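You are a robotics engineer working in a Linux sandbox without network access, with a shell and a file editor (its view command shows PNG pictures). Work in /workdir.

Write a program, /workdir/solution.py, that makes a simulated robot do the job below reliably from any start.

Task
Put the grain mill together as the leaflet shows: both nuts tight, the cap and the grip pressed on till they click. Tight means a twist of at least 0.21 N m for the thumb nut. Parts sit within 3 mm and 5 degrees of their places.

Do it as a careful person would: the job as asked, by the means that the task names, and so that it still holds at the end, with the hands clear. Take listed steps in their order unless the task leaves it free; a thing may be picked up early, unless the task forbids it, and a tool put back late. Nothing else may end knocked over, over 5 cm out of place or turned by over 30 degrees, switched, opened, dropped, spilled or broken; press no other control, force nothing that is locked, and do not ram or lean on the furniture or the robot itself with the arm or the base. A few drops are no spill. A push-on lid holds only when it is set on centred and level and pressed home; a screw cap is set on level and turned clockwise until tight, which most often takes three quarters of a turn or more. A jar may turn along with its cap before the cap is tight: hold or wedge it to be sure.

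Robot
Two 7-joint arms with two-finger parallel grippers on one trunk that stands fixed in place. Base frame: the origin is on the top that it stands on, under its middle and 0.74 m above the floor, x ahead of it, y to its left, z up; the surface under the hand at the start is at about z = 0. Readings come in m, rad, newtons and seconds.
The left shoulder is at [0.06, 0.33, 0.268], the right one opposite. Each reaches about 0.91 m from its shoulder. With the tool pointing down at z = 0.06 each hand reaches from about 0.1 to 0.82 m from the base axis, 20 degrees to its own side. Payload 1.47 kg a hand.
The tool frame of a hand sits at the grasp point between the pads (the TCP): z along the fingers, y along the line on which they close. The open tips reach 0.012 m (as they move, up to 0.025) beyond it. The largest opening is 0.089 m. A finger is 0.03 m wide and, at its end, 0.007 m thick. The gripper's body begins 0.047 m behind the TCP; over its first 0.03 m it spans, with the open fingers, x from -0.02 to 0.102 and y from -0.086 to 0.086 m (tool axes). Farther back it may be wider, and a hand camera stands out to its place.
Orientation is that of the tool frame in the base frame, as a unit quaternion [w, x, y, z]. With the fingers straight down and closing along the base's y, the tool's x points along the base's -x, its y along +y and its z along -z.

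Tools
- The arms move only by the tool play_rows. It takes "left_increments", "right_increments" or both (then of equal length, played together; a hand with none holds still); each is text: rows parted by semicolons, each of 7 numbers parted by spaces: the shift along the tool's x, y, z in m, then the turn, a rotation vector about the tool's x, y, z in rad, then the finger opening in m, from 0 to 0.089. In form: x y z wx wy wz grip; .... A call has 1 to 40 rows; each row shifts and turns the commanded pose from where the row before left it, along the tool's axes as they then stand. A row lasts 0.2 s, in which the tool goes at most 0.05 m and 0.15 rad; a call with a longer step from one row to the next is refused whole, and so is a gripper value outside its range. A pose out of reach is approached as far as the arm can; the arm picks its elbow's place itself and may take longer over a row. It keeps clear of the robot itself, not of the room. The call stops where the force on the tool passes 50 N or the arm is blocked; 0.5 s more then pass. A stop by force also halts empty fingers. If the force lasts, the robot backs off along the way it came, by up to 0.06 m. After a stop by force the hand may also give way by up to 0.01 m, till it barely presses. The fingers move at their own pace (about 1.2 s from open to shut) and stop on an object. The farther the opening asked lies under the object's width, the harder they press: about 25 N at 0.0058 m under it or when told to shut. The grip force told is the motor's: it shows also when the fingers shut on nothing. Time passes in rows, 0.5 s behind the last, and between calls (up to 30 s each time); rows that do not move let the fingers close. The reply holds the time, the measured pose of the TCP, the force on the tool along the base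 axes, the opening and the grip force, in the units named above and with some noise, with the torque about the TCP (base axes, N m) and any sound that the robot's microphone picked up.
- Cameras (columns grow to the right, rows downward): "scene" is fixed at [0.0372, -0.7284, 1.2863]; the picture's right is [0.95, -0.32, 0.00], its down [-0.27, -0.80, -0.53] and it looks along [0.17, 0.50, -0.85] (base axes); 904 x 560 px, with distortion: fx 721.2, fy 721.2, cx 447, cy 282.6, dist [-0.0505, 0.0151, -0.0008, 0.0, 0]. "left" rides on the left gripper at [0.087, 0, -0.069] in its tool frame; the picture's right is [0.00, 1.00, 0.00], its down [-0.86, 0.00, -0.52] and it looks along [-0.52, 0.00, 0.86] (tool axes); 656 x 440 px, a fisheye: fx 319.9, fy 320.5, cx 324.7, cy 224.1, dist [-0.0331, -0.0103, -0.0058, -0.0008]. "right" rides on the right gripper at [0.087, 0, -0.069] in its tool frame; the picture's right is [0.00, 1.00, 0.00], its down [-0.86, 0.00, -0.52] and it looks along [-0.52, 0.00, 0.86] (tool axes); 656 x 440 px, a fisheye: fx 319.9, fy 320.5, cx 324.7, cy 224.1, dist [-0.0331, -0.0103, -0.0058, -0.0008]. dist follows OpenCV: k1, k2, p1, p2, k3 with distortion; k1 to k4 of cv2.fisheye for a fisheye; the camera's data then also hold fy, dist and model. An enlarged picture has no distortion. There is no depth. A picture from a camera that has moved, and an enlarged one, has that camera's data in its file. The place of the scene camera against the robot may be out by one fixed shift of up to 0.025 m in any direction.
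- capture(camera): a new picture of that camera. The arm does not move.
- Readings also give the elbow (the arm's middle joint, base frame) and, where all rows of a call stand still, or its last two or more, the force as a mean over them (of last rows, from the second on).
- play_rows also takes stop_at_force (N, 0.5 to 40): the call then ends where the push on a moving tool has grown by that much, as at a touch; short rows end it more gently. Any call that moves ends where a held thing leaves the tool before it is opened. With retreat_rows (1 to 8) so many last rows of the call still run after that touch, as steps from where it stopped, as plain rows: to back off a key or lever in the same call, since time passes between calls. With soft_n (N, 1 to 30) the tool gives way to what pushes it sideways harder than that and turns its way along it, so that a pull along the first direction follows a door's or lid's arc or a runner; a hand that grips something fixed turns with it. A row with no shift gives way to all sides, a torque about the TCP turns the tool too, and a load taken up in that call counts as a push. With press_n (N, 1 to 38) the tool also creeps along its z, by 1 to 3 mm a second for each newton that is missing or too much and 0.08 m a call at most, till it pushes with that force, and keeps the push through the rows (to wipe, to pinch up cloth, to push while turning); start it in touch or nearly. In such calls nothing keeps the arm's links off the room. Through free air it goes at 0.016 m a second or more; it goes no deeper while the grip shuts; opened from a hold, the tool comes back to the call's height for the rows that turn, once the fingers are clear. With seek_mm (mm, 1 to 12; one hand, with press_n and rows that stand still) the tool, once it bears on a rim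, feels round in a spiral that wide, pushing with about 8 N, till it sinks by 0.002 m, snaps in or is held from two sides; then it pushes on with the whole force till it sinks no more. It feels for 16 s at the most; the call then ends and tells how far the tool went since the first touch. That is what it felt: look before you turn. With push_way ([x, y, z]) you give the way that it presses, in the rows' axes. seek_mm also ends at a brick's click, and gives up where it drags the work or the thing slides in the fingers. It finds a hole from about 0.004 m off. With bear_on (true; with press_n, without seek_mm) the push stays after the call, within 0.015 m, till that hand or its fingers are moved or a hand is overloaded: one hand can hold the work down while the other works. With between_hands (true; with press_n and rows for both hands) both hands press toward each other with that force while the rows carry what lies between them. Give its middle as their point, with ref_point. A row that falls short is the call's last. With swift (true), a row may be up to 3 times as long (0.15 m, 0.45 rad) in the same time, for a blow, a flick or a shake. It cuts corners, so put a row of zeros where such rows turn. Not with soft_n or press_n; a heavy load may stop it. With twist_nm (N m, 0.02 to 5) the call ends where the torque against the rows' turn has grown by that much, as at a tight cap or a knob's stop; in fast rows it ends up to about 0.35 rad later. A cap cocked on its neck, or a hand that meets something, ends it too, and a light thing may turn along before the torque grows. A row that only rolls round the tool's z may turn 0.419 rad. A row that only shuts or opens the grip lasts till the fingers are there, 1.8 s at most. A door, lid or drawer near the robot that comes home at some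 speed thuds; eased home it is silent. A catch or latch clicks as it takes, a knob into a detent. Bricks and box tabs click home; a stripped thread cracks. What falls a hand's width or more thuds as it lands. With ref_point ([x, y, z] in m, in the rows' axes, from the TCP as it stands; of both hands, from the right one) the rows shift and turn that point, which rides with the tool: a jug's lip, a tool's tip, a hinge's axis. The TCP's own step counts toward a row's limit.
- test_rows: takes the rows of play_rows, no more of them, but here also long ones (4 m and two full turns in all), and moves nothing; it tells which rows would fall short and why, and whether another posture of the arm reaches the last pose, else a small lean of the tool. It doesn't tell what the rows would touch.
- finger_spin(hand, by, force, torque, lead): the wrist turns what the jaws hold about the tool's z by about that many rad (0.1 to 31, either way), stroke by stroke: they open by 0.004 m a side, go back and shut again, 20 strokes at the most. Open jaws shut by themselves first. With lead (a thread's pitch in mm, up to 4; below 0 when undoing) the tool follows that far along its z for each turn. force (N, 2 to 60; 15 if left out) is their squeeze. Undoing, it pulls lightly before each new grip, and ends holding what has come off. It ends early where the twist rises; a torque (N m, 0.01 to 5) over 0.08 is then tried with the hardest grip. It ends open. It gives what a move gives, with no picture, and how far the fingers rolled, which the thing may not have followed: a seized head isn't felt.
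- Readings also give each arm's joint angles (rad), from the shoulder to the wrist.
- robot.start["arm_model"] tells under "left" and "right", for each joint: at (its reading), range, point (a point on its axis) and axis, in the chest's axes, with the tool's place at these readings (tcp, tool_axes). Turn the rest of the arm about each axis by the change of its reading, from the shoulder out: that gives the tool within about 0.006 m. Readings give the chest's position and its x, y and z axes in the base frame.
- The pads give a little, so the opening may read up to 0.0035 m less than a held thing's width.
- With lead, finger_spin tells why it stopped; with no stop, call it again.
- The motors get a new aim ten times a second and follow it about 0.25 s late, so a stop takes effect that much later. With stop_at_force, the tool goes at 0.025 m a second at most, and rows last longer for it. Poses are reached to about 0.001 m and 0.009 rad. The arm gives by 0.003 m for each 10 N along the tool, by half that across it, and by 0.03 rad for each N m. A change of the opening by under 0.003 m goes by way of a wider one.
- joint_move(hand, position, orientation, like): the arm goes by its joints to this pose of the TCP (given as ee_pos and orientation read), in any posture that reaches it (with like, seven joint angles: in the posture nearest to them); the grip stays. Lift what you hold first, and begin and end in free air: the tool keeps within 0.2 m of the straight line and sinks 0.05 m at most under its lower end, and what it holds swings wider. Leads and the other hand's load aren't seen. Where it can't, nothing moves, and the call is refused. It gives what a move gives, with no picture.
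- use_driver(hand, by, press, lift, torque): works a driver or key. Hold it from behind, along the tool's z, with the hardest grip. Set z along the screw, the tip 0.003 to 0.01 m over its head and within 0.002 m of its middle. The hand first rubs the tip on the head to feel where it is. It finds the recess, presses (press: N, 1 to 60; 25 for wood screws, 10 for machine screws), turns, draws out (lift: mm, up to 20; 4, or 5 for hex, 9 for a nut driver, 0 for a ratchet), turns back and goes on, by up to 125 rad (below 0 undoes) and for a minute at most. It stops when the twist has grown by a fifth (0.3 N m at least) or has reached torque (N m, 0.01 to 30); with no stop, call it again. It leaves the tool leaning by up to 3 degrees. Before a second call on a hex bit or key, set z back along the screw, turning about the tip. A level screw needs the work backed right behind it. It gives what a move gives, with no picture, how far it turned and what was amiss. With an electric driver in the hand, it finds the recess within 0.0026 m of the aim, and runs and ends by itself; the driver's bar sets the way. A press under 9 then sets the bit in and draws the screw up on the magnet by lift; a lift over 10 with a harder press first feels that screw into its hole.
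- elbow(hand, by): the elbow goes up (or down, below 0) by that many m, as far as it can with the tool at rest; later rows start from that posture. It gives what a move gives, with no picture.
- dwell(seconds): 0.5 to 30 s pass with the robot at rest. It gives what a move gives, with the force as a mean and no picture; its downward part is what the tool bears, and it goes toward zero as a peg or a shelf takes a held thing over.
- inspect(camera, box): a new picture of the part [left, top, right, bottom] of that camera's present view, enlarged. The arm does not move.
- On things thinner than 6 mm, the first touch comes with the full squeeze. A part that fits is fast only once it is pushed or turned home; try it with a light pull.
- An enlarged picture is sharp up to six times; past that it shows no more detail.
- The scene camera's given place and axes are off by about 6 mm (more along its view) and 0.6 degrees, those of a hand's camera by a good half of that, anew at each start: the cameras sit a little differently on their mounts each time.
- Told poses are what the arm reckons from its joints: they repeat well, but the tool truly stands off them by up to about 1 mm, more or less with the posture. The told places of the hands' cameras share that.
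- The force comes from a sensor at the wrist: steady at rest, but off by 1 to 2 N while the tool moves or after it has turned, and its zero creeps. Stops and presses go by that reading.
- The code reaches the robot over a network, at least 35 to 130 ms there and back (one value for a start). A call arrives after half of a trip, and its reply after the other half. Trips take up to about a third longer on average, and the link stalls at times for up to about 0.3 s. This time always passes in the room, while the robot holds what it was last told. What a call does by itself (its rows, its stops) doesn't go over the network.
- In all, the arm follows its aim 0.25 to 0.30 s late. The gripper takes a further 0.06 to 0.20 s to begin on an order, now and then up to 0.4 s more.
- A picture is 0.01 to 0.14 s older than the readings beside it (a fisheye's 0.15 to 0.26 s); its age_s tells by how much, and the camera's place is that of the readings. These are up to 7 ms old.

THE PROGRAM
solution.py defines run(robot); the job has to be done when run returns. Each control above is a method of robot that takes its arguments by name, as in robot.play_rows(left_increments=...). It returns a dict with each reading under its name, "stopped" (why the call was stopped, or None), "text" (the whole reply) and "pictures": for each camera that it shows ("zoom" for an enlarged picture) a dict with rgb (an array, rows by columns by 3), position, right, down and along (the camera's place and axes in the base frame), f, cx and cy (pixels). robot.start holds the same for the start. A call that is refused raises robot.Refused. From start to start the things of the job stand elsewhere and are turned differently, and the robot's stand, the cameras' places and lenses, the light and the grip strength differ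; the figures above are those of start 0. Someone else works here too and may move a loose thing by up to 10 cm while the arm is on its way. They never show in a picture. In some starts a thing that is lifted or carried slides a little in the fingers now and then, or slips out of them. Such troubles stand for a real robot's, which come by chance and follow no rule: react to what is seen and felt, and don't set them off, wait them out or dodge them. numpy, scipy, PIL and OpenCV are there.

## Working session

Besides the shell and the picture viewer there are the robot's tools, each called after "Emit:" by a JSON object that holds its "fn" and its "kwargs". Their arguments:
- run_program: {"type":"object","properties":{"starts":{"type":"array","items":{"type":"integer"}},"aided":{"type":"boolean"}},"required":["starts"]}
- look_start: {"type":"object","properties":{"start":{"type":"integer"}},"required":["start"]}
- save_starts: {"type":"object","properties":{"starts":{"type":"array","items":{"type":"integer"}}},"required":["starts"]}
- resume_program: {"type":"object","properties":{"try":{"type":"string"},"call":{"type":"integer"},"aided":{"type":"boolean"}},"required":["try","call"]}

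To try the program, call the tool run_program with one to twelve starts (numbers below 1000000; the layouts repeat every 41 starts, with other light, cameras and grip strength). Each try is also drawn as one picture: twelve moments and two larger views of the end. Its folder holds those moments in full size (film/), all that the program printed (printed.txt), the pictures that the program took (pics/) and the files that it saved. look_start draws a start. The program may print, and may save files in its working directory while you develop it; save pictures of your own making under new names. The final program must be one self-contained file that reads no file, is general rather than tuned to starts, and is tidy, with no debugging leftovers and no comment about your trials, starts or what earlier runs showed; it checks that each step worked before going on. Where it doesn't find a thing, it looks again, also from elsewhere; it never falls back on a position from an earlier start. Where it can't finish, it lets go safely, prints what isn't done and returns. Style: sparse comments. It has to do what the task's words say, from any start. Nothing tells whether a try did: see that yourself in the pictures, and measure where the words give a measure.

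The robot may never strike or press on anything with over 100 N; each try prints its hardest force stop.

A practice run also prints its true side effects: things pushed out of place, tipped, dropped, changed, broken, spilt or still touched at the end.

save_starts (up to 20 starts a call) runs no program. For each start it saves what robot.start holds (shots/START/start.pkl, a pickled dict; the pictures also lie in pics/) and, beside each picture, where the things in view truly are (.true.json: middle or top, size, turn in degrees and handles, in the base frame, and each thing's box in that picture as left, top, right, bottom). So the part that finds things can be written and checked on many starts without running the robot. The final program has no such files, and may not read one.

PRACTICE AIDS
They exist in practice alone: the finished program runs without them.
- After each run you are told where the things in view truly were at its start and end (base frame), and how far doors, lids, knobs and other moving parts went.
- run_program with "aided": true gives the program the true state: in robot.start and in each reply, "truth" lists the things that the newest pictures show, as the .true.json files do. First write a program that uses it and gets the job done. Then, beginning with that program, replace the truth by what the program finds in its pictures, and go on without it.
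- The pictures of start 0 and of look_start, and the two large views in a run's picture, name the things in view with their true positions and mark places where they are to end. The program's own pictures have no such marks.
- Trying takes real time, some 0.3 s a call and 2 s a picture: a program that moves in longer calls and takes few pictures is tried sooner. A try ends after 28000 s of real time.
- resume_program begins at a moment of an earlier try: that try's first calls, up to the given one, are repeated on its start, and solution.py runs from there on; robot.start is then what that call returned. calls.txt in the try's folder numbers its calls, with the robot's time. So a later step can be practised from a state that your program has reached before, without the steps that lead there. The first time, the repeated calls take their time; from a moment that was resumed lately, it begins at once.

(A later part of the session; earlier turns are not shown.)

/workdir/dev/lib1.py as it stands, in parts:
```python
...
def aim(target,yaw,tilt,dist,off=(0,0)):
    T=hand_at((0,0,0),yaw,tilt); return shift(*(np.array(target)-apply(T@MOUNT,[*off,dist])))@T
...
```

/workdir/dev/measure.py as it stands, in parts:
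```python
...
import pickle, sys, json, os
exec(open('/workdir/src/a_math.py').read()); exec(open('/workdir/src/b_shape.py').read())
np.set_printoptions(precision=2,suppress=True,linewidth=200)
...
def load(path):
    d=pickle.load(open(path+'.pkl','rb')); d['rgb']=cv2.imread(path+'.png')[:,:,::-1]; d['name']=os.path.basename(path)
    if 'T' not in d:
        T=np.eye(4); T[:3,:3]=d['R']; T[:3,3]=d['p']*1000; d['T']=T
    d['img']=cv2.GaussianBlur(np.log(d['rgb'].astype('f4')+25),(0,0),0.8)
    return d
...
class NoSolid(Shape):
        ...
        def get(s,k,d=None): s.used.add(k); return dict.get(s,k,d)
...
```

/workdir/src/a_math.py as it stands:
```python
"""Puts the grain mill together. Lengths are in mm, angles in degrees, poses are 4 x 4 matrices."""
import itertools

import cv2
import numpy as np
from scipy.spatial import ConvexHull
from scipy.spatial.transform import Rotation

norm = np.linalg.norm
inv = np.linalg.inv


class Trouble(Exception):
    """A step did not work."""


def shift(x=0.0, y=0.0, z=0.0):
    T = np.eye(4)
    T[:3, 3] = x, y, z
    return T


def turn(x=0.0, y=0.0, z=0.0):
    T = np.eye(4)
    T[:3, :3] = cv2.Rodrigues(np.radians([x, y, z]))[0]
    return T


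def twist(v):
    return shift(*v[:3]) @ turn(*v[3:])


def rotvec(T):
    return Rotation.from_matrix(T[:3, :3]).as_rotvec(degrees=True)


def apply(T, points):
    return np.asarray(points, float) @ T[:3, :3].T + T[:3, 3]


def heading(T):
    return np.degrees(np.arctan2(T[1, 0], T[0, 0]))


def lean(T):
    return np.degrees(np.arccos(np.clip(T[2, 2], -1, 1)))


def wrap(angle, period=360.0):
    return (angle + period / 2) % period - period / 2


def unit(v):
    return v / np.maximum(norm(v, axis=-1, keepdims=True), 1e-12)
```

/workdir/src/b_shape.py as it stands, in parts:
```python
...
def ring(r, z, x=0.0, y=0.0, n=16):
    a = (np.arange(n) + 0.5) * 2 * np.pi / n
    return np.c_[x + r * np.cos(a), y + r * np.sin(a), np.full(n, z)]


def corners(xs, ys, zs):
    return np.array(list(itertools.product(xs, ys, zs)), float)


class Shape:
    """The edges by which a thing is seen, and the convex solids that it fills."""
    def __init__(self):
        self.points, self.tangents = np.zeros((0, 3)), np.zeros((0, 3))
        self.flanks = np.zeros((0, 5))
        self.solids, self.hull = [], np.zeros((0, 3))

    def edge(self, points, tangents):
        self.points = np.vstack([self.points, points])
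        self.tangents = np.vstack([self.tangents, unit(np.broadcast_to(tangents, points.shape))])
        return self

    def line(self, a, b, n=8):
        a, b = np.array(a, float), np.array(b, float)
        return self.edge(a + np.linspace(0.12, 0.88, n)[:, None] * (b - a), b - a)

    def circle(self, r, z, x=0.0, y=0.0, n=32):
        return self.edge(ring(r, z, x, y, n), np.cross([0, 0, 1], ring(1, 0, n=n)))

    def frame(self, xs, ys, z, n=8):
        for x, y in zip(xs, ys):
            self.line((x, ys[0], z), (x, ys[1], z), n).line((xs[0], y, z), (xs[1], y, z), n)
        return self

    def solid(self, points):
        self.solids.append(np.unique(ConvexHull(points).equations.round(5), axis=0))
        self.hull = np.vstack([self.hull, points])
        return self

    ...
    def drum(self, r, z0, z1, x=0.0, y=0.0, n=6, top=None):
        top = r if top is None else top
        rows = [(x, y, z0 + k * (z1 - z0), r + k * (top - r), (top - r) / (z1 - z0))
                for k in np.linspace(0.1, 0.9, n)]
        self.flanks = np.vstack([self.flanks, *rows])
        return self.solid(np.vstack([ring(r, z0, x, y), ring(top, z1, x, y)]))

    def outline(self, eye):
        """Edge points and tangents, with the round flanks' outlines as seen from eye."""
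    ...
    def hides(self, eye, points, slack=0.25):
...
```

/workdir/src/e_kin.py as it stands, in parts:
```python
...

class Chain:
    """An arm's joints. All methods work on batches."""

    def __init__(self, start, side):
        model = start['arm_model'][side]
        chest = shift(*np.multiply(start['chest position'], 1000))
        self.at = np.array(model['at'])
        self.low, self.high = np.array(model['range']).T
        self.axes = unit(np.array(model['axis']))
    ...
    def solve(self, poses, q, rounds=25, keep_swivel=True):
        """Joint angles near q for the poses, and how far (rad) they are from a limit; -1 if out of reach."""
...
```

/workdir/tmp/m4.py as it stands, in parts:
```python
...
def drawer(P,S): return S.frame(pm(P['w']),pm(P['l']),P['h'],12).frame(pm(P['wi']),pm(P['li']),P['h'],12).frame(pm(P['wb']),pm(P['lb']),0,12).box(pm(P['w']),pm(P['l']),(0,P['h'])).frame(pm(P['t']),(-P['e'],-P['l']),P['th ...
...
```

View /workdir/tmp/a.png

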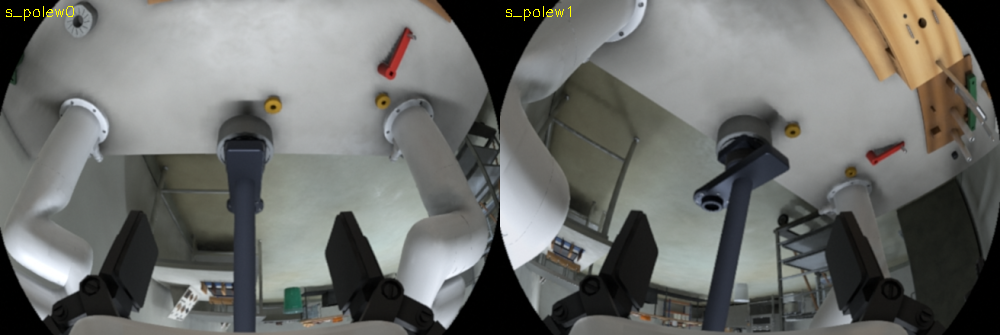

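```bash
cd /workdir; cat > src/c_parts.py <<'E'
# ---------------------------------------------------------------- the gripper

DOWN = np.diag([-1.0, 1.0, -1.0, 1.0])
MOUNT = shift(87, 0, -69) @ turn(y=-31.13) @ turn(z=90)
OPEN = 89.0


def hand_at(point, yaw=0.0, tilt=0.0):
    """Fingers down, the camera toward -x at yaw 0; tilt leans the hand to the camera's side."""
    return shift(*point) @ turn(z=yaw) @ DOWN @ turn(y=-tilt)


def tip_reach(opening):
    return np.sqrt(55 ** 2 - (opening / 2 - 9.5) ** 2) - 30.4


@functools.lru_cache(None)
def gripper(opening):
    """The gripper's solids in the tool frame."""
    pad, tip = opening / 2, tip_reach(opening)
    knuckle = np.interp(opening, [0, 30, 89], [56, 67, 87])
    back = np.interp(opening, [0, 30, 89], [-36, -43, -67])
    cube = shift(92, 0, -83.5) @ turn(y=-31)
    blocks = [np.vstack([corners((-20, 30), (-50, 50), (-47,)), corners((-38, 38), (-44, 44), (-150,))]),
              corners((-58, -25), (-18, 18), (-122, -82)),
              apply(cube, corners((-13, 13), (-13, 13), (-13, 13))),
              apply(cube, corners((-70, -13), (-6, 6), (-9, 3)))]
    for mirror in np.array([(1, 1, 1), (1, -1, 1)]):
        blocks += [corners((-15.5, 15.5), (pad, pad + 7), (tip - 38, tip)) * mirror,
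                   corners((-9, 9), (pad + 7, pad + 14), (tip - 40, tip - 10)) * mirror,
                   np.vstack([corners((-14, 14), (pad + 2, pad + 20), (tip - 39,)),
                              corners((-11, 11), (knuckle - 52, knuckle), (back + 4,))]) * mirror,
                   corners((-8, 8), (45, knuckle), (back - 20, back + 4)) * mirror]
    shape = Shape()
    for block in blocks:
        shape.solid(block)
    return shape


def clasp(width, tip, yaw=0.0, tilt=0.0, x=0.0, y=0.0, inset=9.0):
    """Tool pose for gripping round the upright line at x, y, the fingers' lowest corner at height tip."""
    hand = hand_at((x, y, tip), yaw, tilt) @ shift(-15 * np.sign(tilt), 0, -tip_reach(width))
    return shift(*apply(turn(z=yaw), (-inset * np.sign(tilt), 0, 0))) @ hand


@dataclass(eq=False)
class Grasp:
    pose: np.ndarray
    width: float
    cost: float = 0.0

    @property
    def opening(self):
        return min(OPEN, round(self.width + 12))


# ---------------------------------------------------------------- the parts
# The mill's frame lies on the table under the spindle: x along the rods, y away from the drawer.

@dataclass(eq=False)
class Part:
    name: str
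    shape: Shape
    face: float               # height of the face by which it is searched for
    colour: str
    probes: np.ndarray        # points that show that colour
    period: float = 0.0       # turn after which it looks the same; 0 if round
    grasps: list = ()         # with which it can be fitted
    holds: list = ()          # further ones, good for moving it to a better spot
    seat: np.ndarray = None   # its place in the mill's frame
    entry: float = 0.0        # height over the seat at which it first meets its mate
    rise: float = 30.0        # straight lift that frees it from where it lies
    pose: np.ndarray = None
    fitted: bool = False

    @property
    def turns(self):
        return [turn(z=a) for a in np.arange(0, 360, self.period or 15)]


def both(value):
    return -value, value


def sheet(xs, ys, z, n=6):
    return corners(np.linspace(*xs, n), np.linspace(*ys, n), (z,))


def leaning(width, tip, yaws=(0,), inset=6.0):
    return [Grasp(clasp(width, tip, yaw, tilt, inset=inset), width, abs(tilt) / 30)
            for yaw in yaws for tilt in (0, -25, 25, -40, 36)]


RODS = both(72)
DECK = 62
SPINDLE_TOP = 209


def make_mill():
    s = Shape().frame(both(94.8), both(65), DECK - 0.3, 16).box(both(95), both(65), (0, DECK - 0.3))
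    s.circle(8.15, DECK).box(both(95), (-100, -65), (0, 8)).line((-42, -65, 48), (42, -65, 48))
    for side in both(1):
        s.drum(3.9, DECK, 187, 72 * side, n=12).circle(3.15, DECK, 22 * side, -23.4, 12)
        s.box(both(11), sorted((26.5 * side, 30 * side)), (DECK, DECK + 5))
        s.line((42 * side, -65, 8), (42 * side, -65, 48), 5)
    return Part('mill', s, DECK, 'wood', sheet(both(88), both(58), DECK, 8), 360)


def make_rack():
    s = Shape().frame(both(119.2), both(84.5), 8, 16).box(both(119.2), both(84.5), (0, 8))
    s.frame((27.4, 42.5), (-70.8, -48), 26, 3).box((27, 43), (-71, -48), (8, 26))
    s.drum(3, 8, 24, -40.5, -59.3, n=0).drum(11, 8, 34, -85, n=0)
    for x in both(45):
        s.box((x - 5, x + 5), (41, 79), (8, 20))
    return Part('rack', s, 8, 'wood', sheet(both(110), (-76, 30), 8, 8), 360)


def make_drawer():
    s = Shape().frame(both(40), both(57.7), 36.3, 12).frame(both(35.7), both(53.1), 36.3, 10)
    s.frame(both(40), both(57.6), 0).box(both(40), both(57.6), (0, 36.3))
    s.frame(both(3.9), (-83.6, -57.7), 33.6, 4).box(both(3.9), (-83.6, -57), (13, 33.6))
    grasps = [Grasp(clasp(80, 12, yaw, y=-12), 80) for yaw in both(90)]
    grasps += [Grasp(clasp(4.5, 12, yaw, x=x, y=-12), 4.5, 2) for yaw in both(90) for x in both(37.8)]
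    return Part('meal drawer', s, 36.3, 'wood', sheet(both(34), both(52), 34), 360, grasps, (),
                shift(0, -7, 8), rise=45)


def make_bush():
    s = Shape().circle(10.55, 24).circle(6.27, 24, n=24).circle(5.3, 23, n=24).circle(7.9, 0, n=24)
    s.drum(10.95, 12, 23).drum(7.92, 0, 12)
    return Part('bearing bush', s, 24, 'brass', np.vstack([ring(9, 22), ring(9, 14)]), 0,
                [Grasp(clasp(22, 13.5), 22)], leaning(22, 9), shift(z=50), 12)


def make_bed():
    rim = ring(28.95, 18, n=48)
    curved = rim[abs(rim[:, 1]) < 25]
    s = Shape().circle(11.6, 18)
    for z in (0, 18):
        s.edge(curved - (0, 0, z), np.cross([0, 0, 1], curved))
        for y in both(26):
            s.line((-13, y, z), (13, y, z))
    for a, y in itertools.product(range(0, 360, 30), both(0.67)):
        s.line(*apply(turn(z=a) @ shift(18.66, 2.08, 18) @ turn(z=22), [(-5, y, 0), (5, y, 0)]), 2)
    rim[:, 1] = rim[:, 1].clip(-26, 26)
    s.solid(np.vstack([rim, rim - (0, 0, 18)]))
    yaws = range(45, 136, 15)
    grasps = [Grasp(clasp(58, 3, yaw), 58) for yaw in yaws]
    return Part('bed stone', s, 18, 'grey', ring(20, 18), 180, grasps,
                leaning(58, 2, yaws) + leaning(52, 2), shift(z=DECK), 12)


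def make_spindle():
    s = Shape().circle(2.25, 159, n=12).drum(3, 150, 158).box(both(3.5), both(3.5), (121, 147), 8)
    s.drum(5, 74, 119, n=10).box(both(5), both(5), (31, 70), 10)
    s.circle(9.35, 30.4).drum(9.5, 24, 30.4, n=2).drum(5, 1, 24)
    grasps = [Grasp(clasp(7, 122.5, yaw), 7) for yaw in range(0, 360, 90)]
    return Part('spindle', s, 140, '', ring(2, 140), 360, grasps, (), shift(z=50), 24, 45)


def make_runner():
    s = Shape().frame(both(5.28), both(5.28), 20, 6).circle(28.3, 20).circle(28.7, 0).drum(28.95, 0, 19)
    s.circle(29, 7).circle(29, 13)
    for x, y in ((17, 0), (0, 17), (-17, 0), (0, -17)):
        s.circle(3.45, 20, x, y, 8)
    yaws = range(0, 90, 10)
    grasps = [Grasp(clasp(58, 1.5, yaw, 35), 58) for yaw in yaws]
    return Part('runner stone', s, 20, 'wood', np.vstack([ring(24, 20), ring(11, 20)]), 90, grasps,
                leaning(58, 2, yaws), shift(z=80.5), SPINDLE_TOP - 80.5)


def make_worm():
    s = Shape().frame(both(5.25), both(5.25), 22).circle(10.95, 22).circle(11.4, 0).drum(11.9, 0, 21)
    yaws = range(0, 90, 10)
    grasps = [Grasp(clasp(23, 1.5, yaw, 33), 23) for yaw in yaws]
    return Part('feed worm', s, 22, 'red', np.vstack([ring(9, 21), ring(9, 10)]), 90, grasps,
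                leaning(23, 2, yaws), shift(z=100.5), SPINDLE_TOP - 100.5)


def make_case():
    s = Shape().circle(32.85, 54).circle(37.9, 54).circle(38, 0).drum(37.9, 0, 54)
    for side in both(1):
        s.circle(4.65, 8, 72 * side, n=12).line((86 * side, -12, 8), (86 * side, 12, 8), 4)
        s.box(sorted((36 * side, 86 * side)), both(12), (0, 8))
        for y, z in itertools.product(both(12), (0, 8)):
            s.line((36 * side, y, z), (86 * side, y, z), 6)
    grasps = [Grasp(clasp(76, 25, 90 + a, 30, inset=12), 76, abs(a) / 20) for a in (0, -7, 7, -14, 14)]
    probes = np.vstack([ring(35.5, 53), sheet((42, 64), both(7), 7, 3), sheet((-64, -42), both(7), 7, 3)])
    return Part('stone case', s, 54, 'green', probes, 180, grasps,
                leaning(76, 25, range(0, 180, 15), 12), shift(z=DECK), 188 - DECK, 40)


def make_hopper():
    s = Shape().circle(51.65, 44.2, n=48).circle(56.3, 44.2, n=48).circle(32.5, 0)
    s.drum(38, 6, 44.2, top=56.2, n=10).drum(32.5, 0, 6, n=2)
    wall = shift(54, 0, 44.2) @ turn(y=25.5)
    grasps = [Grasp(wall @ clasp(4, -24, yaw), 5) for yaw in both(90)]
    return Part('grain hopper', s, 44.2, 'wood', np.vstack([ring(52, 43), ring(40, 30)]), 0, grasps, (),
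                shift(z=110), SPINDLE_TOP - 110, 50)


def make_pillar(x):
    s = Shape().circle(8.6, 90, n=24).circle(5.63, 90, n=16).circle(4.4, 88.7, n=16).circle(8.8, 0, n=24)
    s.drum(9, 0, 88.7, n=14)
    return Part('pillar', s, 90, '', ring(7, 90), 0, [Grasp(clasp(18, 70) @ shift(4), 18)], (),
                shift(x, 0, 70), 188 - 70, 45)


def make_bridge():
    s = Shape().frame(both(85.8), both(11.9), 12, 10).circle(5.63, 12, n=16).box(both(86), both(12), (0, 12))
    for x, y in zip(RODS, both(11.9)):
        s.circle(4.55, 12, x, n=16).line((-86, y, 12), (86, y, 12), 14)
    grasps = [Grasp(clasp(24, -2, yaw), 24) for yaw in (0, 180)]
    return Part('bridge bar', s, 12, 'green', sheet(both(80), both(8), 11), 180, grasps, (),
                shift(z=160), SPINDLE_TOP - 160)


def make_nut(x):
    s = Shape().circle(13.4, 15).circle(5.06, 15, n=20).circle(4.35, 14.1, n=20).circle(14, 0)
    s.drum(14.1, 0, 14.1)
    return Part('thumb nut', s, 15, 'brass', np.vstack([ring(11, 14), ring(12, 5)]), 0,
                [Grasp(clasp(28, 2), 28)], leaning(28, 1.5, inset=4), shift(x, 0, 172), 16)


def make_crank():
    s = Shape().frame(both(3.75), both(3.75), 26, 5).circle(10.75, 26).circle(10.6, 0).drum(11, 0, 25.4)
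    s.drum(4, 26, 43, 75).circle(3.15, 43.7, 75, n=12).box((0, 85.4), both(7.8), (18.5, 25.5))
    s.line((85.4, -7, 25.5), (85.4, 7, 25.5), 5)
    for y, z in itertools.product(both(7.8), (18.5, 25.5)):
        s.line((8, y, z), (85, y, z), 12)
    grasps = [Grasp(clasp(22, 8, yaw), 22) for yaw in (0, 180)]
    grasps += [Grasp(clasp(15.6, 15, yaw, x=28), 15.6, 1.5) for yaw in (0, 180)]
    holds = [Grasp(clasp(15.6, 10, yaw, tilt, x=28, inset=4), 15.6, 2) for yaw in (0, 180) for tilt in both(25)]
    probes = np.vstack([sheet((12, 66), both(4), 25), ring(8, 25, n=8)])
    return Part('crank', s, 26, 'red', probes, 360, grasps, holds, shift(z=172), SPINDLE_TOP - 172)


def make_cap():
    s = Shape().circle(10.8, 14.7, n=48).circle(10.9, 0).drum(10.95, 0, 14.7)
    return Part('spindle cap', s, 14.7, 'black', ring(8, 12), 0, [Grasp(clasp(22, 2), 22)],
                leaning(22, 1.5, inset=4), shift(z=199), 10)


def make_grip():
    s = Shape().circle(11, 0).drum(11, 0, 17).drum(11, 17, 34, top=14.4).drum(14.4, 34, 41, top=13.8, n=3)
    s.drum(13.8, 41, 46.5, top=11, n=2).drum(11, 46.5, 49, top=4.5, n=2).circle(14.4, 34).circle(13.7, 41.5)
    return Part('crank grip', s, 38, 'wood', np.vstack([ring(10, 38), ring(4, 38, n=4)]), 0,
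                [Grasp(clasp(28.5, 18), 28.5)], leaning(28.5, 14, inset=9), shift(75, 0, 198), 18)


E
cat > src/d_vision.py <<'E'
# ---------------------------------------------------------------- vision

def ramp(values, low, high):
    return np.clip((values - low) / (high - low), 0, 1)


class View:
    """A hand camera's picture, with the pose of the hand that took it."""

    def __init__(self, picture, arm):
        self.arm, self.tool, self.fingers = arm, arm.pose.copy(), gripper(round(arm.width))
        self.lens = picture
        self.size = np.array(picture['rgb'].shape[1::-1])
        self.log = cv2.GaussianBlur(np.log(picture['rgb'].astype(np.float32) + 16), (0, 0), 0.8)
        self.grain = max(0.012, 1.5 * float(np.median(norm(self.log[2::4, ::4] - self.log[:-2:4, ::4], axis=2))))

    @property
    def camera(self):
        return self.tool @ self.arm.mount

    def pixels(self, points):
        return project(self.lens, apply(inv(self.camera), points))

    def edges(self, shape, pose, blockers=()):
        """The edge points and tangents of shape that this picture can show, in the shape's frame."""
        eye = self.camera[:3, 3]
        points, tangents, seen = shape.outline(apply(inv(pose), eye))
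        world = apply(pose, points)
        uv = self.pixels(world)
        seen = seen & ((uv > 4) & (uv < self.size - 5)).all(1)
        for solid, place in ((shape, pose), (self.fingers, self.tool), *blockers):
            back = inv(place)
            seen &= ~solid.hides(apply(back, eye), apply(back, world), 0.25 if solid is not self.fingers else -0.3)
        return points[seen], tangents[seen]

    def steps(self, uv, normals, reach):
        """Offsets (px) and strengths of the changes of colour across each edge point."""
        along = np.arange(-reach - 2, reach + 3)
        grid = uv[:, None] + along[:, None] * normals[:, None]
        side = normals[:, None, ::-1] * (1, -1)
        profile = np.mean([sample(self.log, grid + k * side) for k in (-3, -1.5, 0, 1.5, 3)], axis=0)
        slope = norm(profile[:, 2:] - profile[:, :-2], axis=2) / 2
        a, b, c = slope[:, :-2], slope[:, 1:-1], slope[:, 2:]
        peak = (b >= a) & (b > c)
        offsets = along[2:-2] + peak * 0.5 * (a - c) / np.minimum(a - 2 * b + c, -1e-9)
        return offsets, peak * b * b / (b * b + self.grain ** 2)

    def tint(self, colour, log):
        """How much each pixel has the named colour, 0 to 1."""
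        red, green, blue = np.moveaxis(log - self.arm.cast, -1, 0)
        a, b = red - green, green - blue
        if colour == 'wood':
            return ramp(a, 0.06, 0.12) * ramp(b, 0.06, 0.12) * ramp(b - 2.2 * a, 0.2, 0.05)
        if colour == 'brass':
            return ramp(b - 1.5 * a, 0.03, 0.15) * ramp(a, -0.12, -0.04) * ramp(b, 0.08, 0.2)
        if colour == 'red':
            return ramp(a - 2 * abs(b), 0.1, 0.25)
        if colour == 'green':
            return ramp(-a, 0.08, 0.16)
        neutral = ramp(np.hypot(a, b), 0.25, 0.15)
        if colour == 'black':
            return neutral * ramp(np.median(self.log[::8, ::8, 1]) - green, 0.05, 0.4)
        return neutral if colour == 'grey' else np.ones_like(a)

    def colour_match(self, part, pose):
        world, back = apply(pose, part.probes), inv(self.tool)
        world = world[~self.fingers.hides(self.arm.mount[:3, 3], apply(back, world))]
        return float(self.tint(part.colour, sample(self.log, self.pixels(world)[None])).mean()) if len(world) else 0.0


def project(lens, points):
    across = np.maximum(norm(points[..., :2], axis=-1, keepdims=True), 1e-9)
    angle = np.arctan2(across, points[..., 2:])
    if lens.get('model') == 'fisheye':
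        bent = angle * np.polyval([*lens['dist'][::-1], 1], np.minimum(angle, 1.1) ** 2)
    else:
        bent = np.tan(np.minimum(angle, 1.5))
    return points[..., :2] * (bent / across) * (lens['f'], lens.get('fy', lens['f'])) + (lens['cx'], lens['cy'])


def sample(image, uv):
    return cv2.remap(image, uv.astype(np.float32), None, cv2.INTER_LINEAR, borderMode=cv2.BORDER_REPLICATE)


def search(view, part, poses, reach, cell, count=3):
    """Slides each of the poses over the table by up to reach; gives the best (score, pose) pairs."""
    eye, centre = view.camera[:3, 3], apply(poses[0], (0, 0, part.face))
    wide = reach > 60
    margin = int(1.3 * norm(part.shape.hull[:, :2], axis=1).max() / cell) + 4 + (0 if wide else int(20 / cell))
    span = np.arange(-margin - int(reach / cell), margin + int(reach / cell) + 1) * cell
    plane = centre + np.stack(np.broadcast_arrays(span[None], span[:, None], 0), -1)
    coarse = cell * view.lens['f'] / norm(centre - eye)
    patch = sample(cv2.GaussianBlur(view.log, (0, 0), max(0.3, 0.35 * coarse)), view.pixels(plane))
    gy, gx = np.gradient(patch, axis=(0, 1))
    energy = (gx * gx + gy * gy).sum(2) + 0.06 ** 2
    field = np.dstack([(gx * gx - gy * gy).sum(2) / energy, 2 * (gx * gy).sum(2) / energy,
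                       view.tint(part.colour, patch)]).astype(np.float32)

    def flatten(points):
        flat = points if wide else eye + (points - eye) * (centre[2] - eye[2]) / (points[:, 2:] - eye[2])
        return (flat - centre)[:, :2] / cell + margin

    best, which = -9.0, 0
    for index, pose in enumerate(poses):
        if wide:
            level = abs(part.shape.points[:, 2] - part.face) < 4.5
            points, tangents = part.shape.points[level], part.shape.tangents[level]
            probes = part.probes[abs(part.probes[:, 2] - part.face) < 15]
        else:
            (points, tangents), probes = view.edges(part.shape, pose), part.probes
        at = flatten(apply(pose, points))
        tx, ty = unit(flatten(apply(pose, points + 0.1 * tangents)) - at).T
        kernel = np.zeros((2 * margin + 1, 2 * margin + 1, 3), np.float32)
        for where, values in ((at, np.c_[ty * ty - tx * tx, -2 * tx * ty, 0 * tx]),
                              (flatten(apply(pose, probes)), np.tile((0, 0, 1), (len(probes), 1)))):
            inside = (abs(where - margin) < margin).all(1)
            u, v = where[inside].round().astype(int).T
            np.add.at(kernel, (v, u), values[inside] * 0.5 / max(8, len(u)))
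        score = cv2.matchTemplate(field, kernel, cv2.TM_CCORR)
        best, which = np.maximum(best, score), np.where(score > best, index, which)
    found = []
    for _ in range(count):
        v, u = np.unravel_index(best.argmax(), best.shape)
        found.append((float(best[v, u]), shift(span[u + margin], span[v + margin]) @ poses[which[v, u]]))
        cv2.circle(best, (int(u), int(v)), int((20 if wide else 3) / cell) + 1, -9.0, -1)
    return found


def adjust(sights, model, spread, widths):
    """Least squares on edges. sights: (view, points, tangents); model(values) gives each sight's pose in
    its camera; spread: how far each value is expected to stray from 0; widths: search widths in mm.
    Gives the values and, for each sight, the share of its edges that were met."""
    values, spread = np.zeros(len(spread)), np.asarray(spread, float)
    free = np.flatnonzero(spread)
    for width in widths:
        poses = model(values)
        nudged = [model(values + 0.01 * np.eye(len(values))[i]) for i in free]
        H, g, shares = np.diag(spread[free] ** -2.0), -values[free] / spread[free] ** 2, []
        for k, (view, points, tangents) in enumerate(sights):
            local = apply(poses[k], points)
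            uv = project(view.lens, local)
            normals = unit(project(view.lens, apply(poses[k], points + 0.1 * tangents)) - uv)[:, ::-1] * (1, -1)
            scale = view.lens['f'] / np.median(local[:, 2])
            sigma = max(width * scale, 1.0)
            offsets, strengths = view.steps(uv, normals, int(2.5 * sigma) + 1)
            weights = strengths * np.exp(-0.5 * (offsets / sigma) ** 2)
            error, weight = offsets[np.arange(len(uv)), weights.argmax(1)], weights.max(1)
            J = np.array([((project(view.lens, apply(n[k], points)) - uv) * normals).sum(1) / 0.01 for n in nudged])
            trust = weight / max(sigma, 0.3 * scale) ** 2
            H, g = H + (J * trust) @ J.T, g + (J * trust) @ error
            shares.append(float(weight.mean()))
        values[free] += np.linalg.solve(H, g)
    return values, shares


def narrowing(width):
    return np.r_[np.geomspace(width, 0.2, 8), 0.2, 0.2]


def fit(views, shape, pose, spread, width=1.5, pivot=None, blockers=()):
    """Moves pose till the shape's edges meet the pictures'. spread counts in the frame pivot."""
    pivot = shift(*pose[:3, 3]) if pivot is None else pivot
    sights = [(view, *view.edges(shape, pose, blockers)) for view in views]
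    sights = [sight for sight in sights if len(sight[1]) >= 10]
    if not sights:
        return 0.0, pose
    before, after = [inv(sight[0].camera) @ pivot for sight in sights], inv(pivot) @ pose
    values, shares = adjust(sights, lambda v: [b @ twist(v) @ after for b in before], spread, narrowing(width))
    return float(np.mean(shares)), pivot @ twist(values) @ after


def best_of(results):
    return max(results, key=lambda result: result[0])


E
python3 - <<'E'
import re
s=open('/workdir/src/e_kin.py').read()
i=s.index('DOWN = '); j=s.index('class Chain'); open('/workdir/src/e_kin.py','w').write(s[:i]+s[j:])
s=open('/workdir/src/a_math.py').read().replace('import itertools\n','import functools\nimport itertools\nimport time\nfrom dataclasses import dataclass\n'); open('/workdir/src/a_math.py','w').write(s)
s=open('/workdir/src/b_shape.py').read()
s=s.replace("self.solids, self.hull = [], np.zeros((0, 3))","self.solids, self.facets, self.hull = [], [], np.zeros((0, 3))")
s=s.replace("""        self.solids.append(np.unique(ConvexHull(points).equations.round(5), axis=0))
        self.hull = np.vstack([self.hull, points])
""","""        convex = ConvexHull(points)
        self.solids.append(np.unique(convex.equations.round(5), axis=0))
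        self.facets.extend(points[convex.simplices])
        self.hull = np.vstack([self.hull, points])
        self.low, self.high = self.hull.min(0), self.hull.max(0)
        self.middle = (self.low + self.high) / 2
        self.radius = norm(self.hull - self.middle, axis=1).max()
""")
s=s.rstrip()+'''

    @functools.cached_property
    def cloud(self):
        """Points all over the surface."""
        points = []
        for facet in self.facets:
            n = int(norm(facet - np.roll(facet, 1, 0), axis=1).max() / 4) + 1
            i, j = np.triu_indices(n + 1)
            points.append(np.c_[i, j - i, n - j] / n @ facet)
        points = np.vstack(points)
        return np.vstack([self.hull, points[np.unique((points / 6).round(), axis=0, return_index=True)[1]]])


'''
open('/workdir/src/b_shape.py','w').write(s)
E
cat > src/f_arm.py <<'E'
# ---------------------------------------------------------------- the arms

class Lost(Trouble):
    """The part has left the fingers."""


# link, centre in the zero posture (from the right shoulder) and radius of the balls that fill an arm
LINK_BALLS = np.array([
    (0, 0, 0, 0, 56), (1, 0, 72, 0, 56), (1, 0, 72, 80, 55), (1, 0, 20, 150, 55), (2, 0, -10, 215, 54),
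    (2, 10, -50, 265, 54), (2, 52, -72, 293, 52), (3, 52, 0, 293, 52), (3, 10, -72, 340, 50),
    (3, -25, -55, 390, 48), (3, -25, 0, 395, 50), (3, -25, 0, 465, 48), (4, -25, -30, 530, 38),
    (4, -25, -58, 580, 36), (4, -25, -52, 635, 46), (5, -25, 10, 635, 50), (5, -101, 0, 625, 48),
    (5, -101, 0, 690, 45), (5, -101, 0, 725, 42)], float)
BALL_RADII = LINK_BALLS[:, 4]


class Arm:
    """One arm: its readings, its camera and its plain moves."""

    def __init__(self, robot, side):
        self.robot, self.side, self.sign = robot, side, 1 if side == 'left' else -1
        self.chain = Chain(robot.start, side)
        self.read(robot.start)
        self.aim, self.grip = self.pose.copy(), OPEN
        self.mount = MOUNT.copy()
        self.lens = robot.start['pictures'][side]
        self.set_cast(self.lens)
        self.load, self.hold = None, None
        self.ball_links = LINK_BALLS[:, 0].astype(int)
        zero = self.chain.links(np.zeros(7))[0]
        self.ball_centres = np.array([apply(inv(zero[link]), self.chain.shoulder + centre * (1, -self.sign, 1))
                                      for link, centre in zip(self.ball_links, LINK_BALLS[:, 1:4])])

    def balls(self, q):
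        links = self.chain.links(q)[0, self.ball_links]
        return (links[:, :3, :3] @ self.ball_centres[:, :, None])[..., 0] + links[:, :3, 3]

    def read(self, reply):
        self.reply = reply
        self.pose = shift(*np.multiply(reply[self.side + '_ee_pos'], 1000))
        self.pose[:3, :3] = Rotation.from_quat(np.roll(reply[self.side + '_orientation'], -1)).as_matrix()
        self.q = np.array(reply[self.side + '_joint angles'])
        self.width = 1000 * reply[self.side + '_grip_width']
        self.force = np.array(reply[self.side + '_contact_force'])

    def set_cast(self, picture):
        log = np.log(picture['rgb'][:240, 100:-100].reshape(-1, 3) + 16.0)
        log -= log.mean(1, keepdims=True)
        self.cast = np.zeros(3)
        for limit in (0.16, 0.08, 0.05):
            near = norm(log - self.cast, axis=1) < limit
            if near.any():
                self.cast = np.median(log[near], axis=0)

    def capture(self):
        time.sleep(0.2)
        return View(self.robot.capture(camera=self.side)['pictures'][self.side], self)

    def zoom(self, point, radius):
        local = apply(inv(self.pose @ self.mount), point)
        size = np.array(self.lens['rgb'].shape[1::-1])
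        half = np.clip(self.lens['f'] * np.arctan2(radius, norm(local)), 40, size[0] / 2)
        half = np.minimum(half, size / 2)
        centre = project(self.lens, local).clip(half, size - half)
        time.sleep(0.2)
        box = [int(v) for v in (*(centre - half), *(centre + half))]
        return View(self.robot.inspect(camera=self.side, box=box)['pictures']['zoom'], self)

    def play(self, poses, **options):
        """Plays one row to each pose. True if the call ran to its end."""
        rows = []
        for pose in poses:
            step = inv(self.aim) @ pose
            rows.append(' '.join(f'{v:.6f}' for v in (*step[:3, 3] / 1000, *np.radians(rotvec(step)), self.grip / 1000)))
            self.aim = pose
        self.read(self.robot.play_rows(**{self.side + '_increments': ';'.join(rows)}, **options))
        if self.reply['stopped'] or 'press_n' in options or 'soft_n' in options:
            self.aim = self.pose.copy()
        return not self.reply['stopped']

    def move(self, *goals, step=35.0, **options):
        """Straight moves through the goals. True if nothing stopped them."""
        poses = [self.aim]
        for goal, length in zip(goals, np.broadcast_to(step, len(goals))):
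            poses += between(poses[-1], goal, length)
        return all(self.play(poses[i:i + 40], **options) for i in range(1, len(poses), 40))

    def set_grip(self, opening):
        self.grip = float(np.clip(opening, 0, OPEN))
        self.play([self.aim])

    def press(self, force, way=(0, 0, -1), rows=4, **options):
        way = [float(v) for v in self.aim[:3, :3].T @ way]
        self.play([self.aim] * rows, press_n=force, push_way=way, **options)

    def swing(self, pose, q):
        quaternion = np.roll(Rotation.from_matrix(pose[:3, :3]).as_quat(), 1)
        try:
            self.read(self.robot.joint_move(hand=self.side, position=(pose[:3, 3] / 1000).tolist(),
                                            orientation=quaternion.tolist(), like=q.tolist()))
        except self.robot.Refused:
            return False
        self.aim = self.pose.copy() if self.reply['stopped'] else pose
        return not self.reply['stopped']


def between(start, goal, step):
    """Poses along the straight way, at most step and 8 degrees apart."""
    way, spin = goal[:3, 3] - start[:3, 3], rotvec(inv(start) @ goal)
    n = int(max(1, np.ceil(norm(way) / step), np.ceil(norm(spin) / 8)))
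    return [shift(*way * k) @ start @ turn(*spin * k) for k in np.arange(1, n + 1) / n]


E
cat > dev/env.py <<'E'
import glob, pickle, sys, os, json
for _f in sorted(glob.glob('/workdir/src/*.py')): exec(compile(open(_f).read(),_f,'exec'))
np.set_printoptions(precision=2,suppress=True,linewidth=200)
sys.path.insert(0,'/workdir/tmp'); from tr import truth
class FakeRobot:
    def __init__(s,n): s.start=pickle.load(open(f'/workdir/shots/{n}/start.pkl','rb'))
E
cat > tmp/t1.py <<'E'
exec(open('/workdir/dev/env.py').read())
mill=make_mill(); t=time.time(); print(len(gripper(30).cloud),time.time()-t)
for s in range(20):
    rb=FakeRobot(s); o=[]
    for side in('left','right'):
        a=Arm(rb,side); v=View(a.lens,a); t=time.time()
        r=search(v,mill,[shift(300,0)@turn(z=-90)],250,2.5,2); f=fit([v],mill.shape,r[0][1],(9,9,0,0,0,2),3)
        o.append(f"{r[0][0]:.2f} {r[1][0]:.2f} {f[0]:.2f} {f[1][:2,3]} {heading(f[1]):.1f} {time.time()-t:.2f}")
    print(s,*o)
E
python3 tmp/t1.py
```

```text
2372 0.027397632598876953
0 0.89 0.64 0.77 [354.25  31.13] -90.3 0.08 0.87 0.60 0.80 [356.12  34.06] -89.7 0.06
1 0.86 0.60 0.81 [253.87  35.52] -90.0 0.06 0.88 0.63 0.87 [258.11  35.28] -89.9 0.06
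2 0.87 0.65 0.66 [ 360.29 -114.06] -89.3 0.06 0.89 0.65 0.81 [ 359.46 -117.02] -90.3 0.06
3 0.80 0.62 0.68 [208.91  84.98] -90.8 0.06 0.79 0.61 0.74 [204.45  87.67] -89.5 0.06
4 0.87 0.61 0.87 [359.89  40.74] -89.8 0.10 0.89 0.62 0.82 [355.86  32.78] -90.0 0.08
5 0.89 0.63 0.85 [362.92 -70.82] -90.2 0.08 0.92 0.62 0.82 [350.71 -67.06] -90.0 0.08
6 0.79 0.61 0.71 [255.43 -71.83] -89.7 0.07 0.90 0.64 0.82 [257.96 -65.42] -90.4 0.06
7 0.75 0.55 0.69 [312.88  88.35] -89.9 0.05 0.69 0.57 0.66 [308.48  79.89] -91.4 0.05
8 0.92 0.63 0.81 [355.37  32.89] -90.1 0.07 0.87 0.63 0.71 [359.97  31.86] -89.7 0.06
9 0.76 0.60 0.70 [299.74 -21.99] -89.8 0.07 0.32 0.15 0.85 [309.19 -17.84] -90.1 0.07
10 0.86 0.60 0.77 [ 310.59 -112.79] -90.3 0.07 0.86 0.62 0.77 [ 307.28 -118.21] -90.0 0.05
11 0.86 0.63 0.70 [ 306.57 -114.09] -90.1 0.06 0.78 0.62 0.76 [ 307.8 -112.2] -90.7 0.05
12 0.83 0.64 0.83 [257.83 -70.01] -89.9 0.05 0.90 0.63 0.87 [255.3  -69.84] -90.1 0.06
13 0.85 0.59 0.78 [305.51 -65.67] -90.0 0.05 0.80 0.63 0.84 [312.23 -69.79] -90.4 0.06
14 0.92 0.63 0.78 [357.91  -8.42] -89.7 0.08 0.87 0.63 0.72 [358.52 -17.09] -90.2 0.07
15 0.87 0.61 0.76 [305.46  82.64] -89.7 0.07 0.86 0.63 0.73 [303.31  83.5 ] -90.1 0.07
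16 0.92 0.64 0.78 [361.96  31.69] -90.1 0.07 0.92 0.63 0.78 [357.9   29.85] -90.1 0.07
17 0.83 0.62 0.79 [353.87  38.14] -90.0 0.07 0.89 0.62 0.78 [356.91  31.13] -90.1 0.07
18 0.90 0.63 0.85 [356.47 136.53] -90.0 0.06 0.87 0.61 0.71 [357.6  127.93] -90.6 0.06
19 0.82 0.56 0.66 [ 309.27 -114.75] -89.7 0.06 0.85 0.62 0.77 [ 306.25 -113.3 ] -90.2 0.06
```

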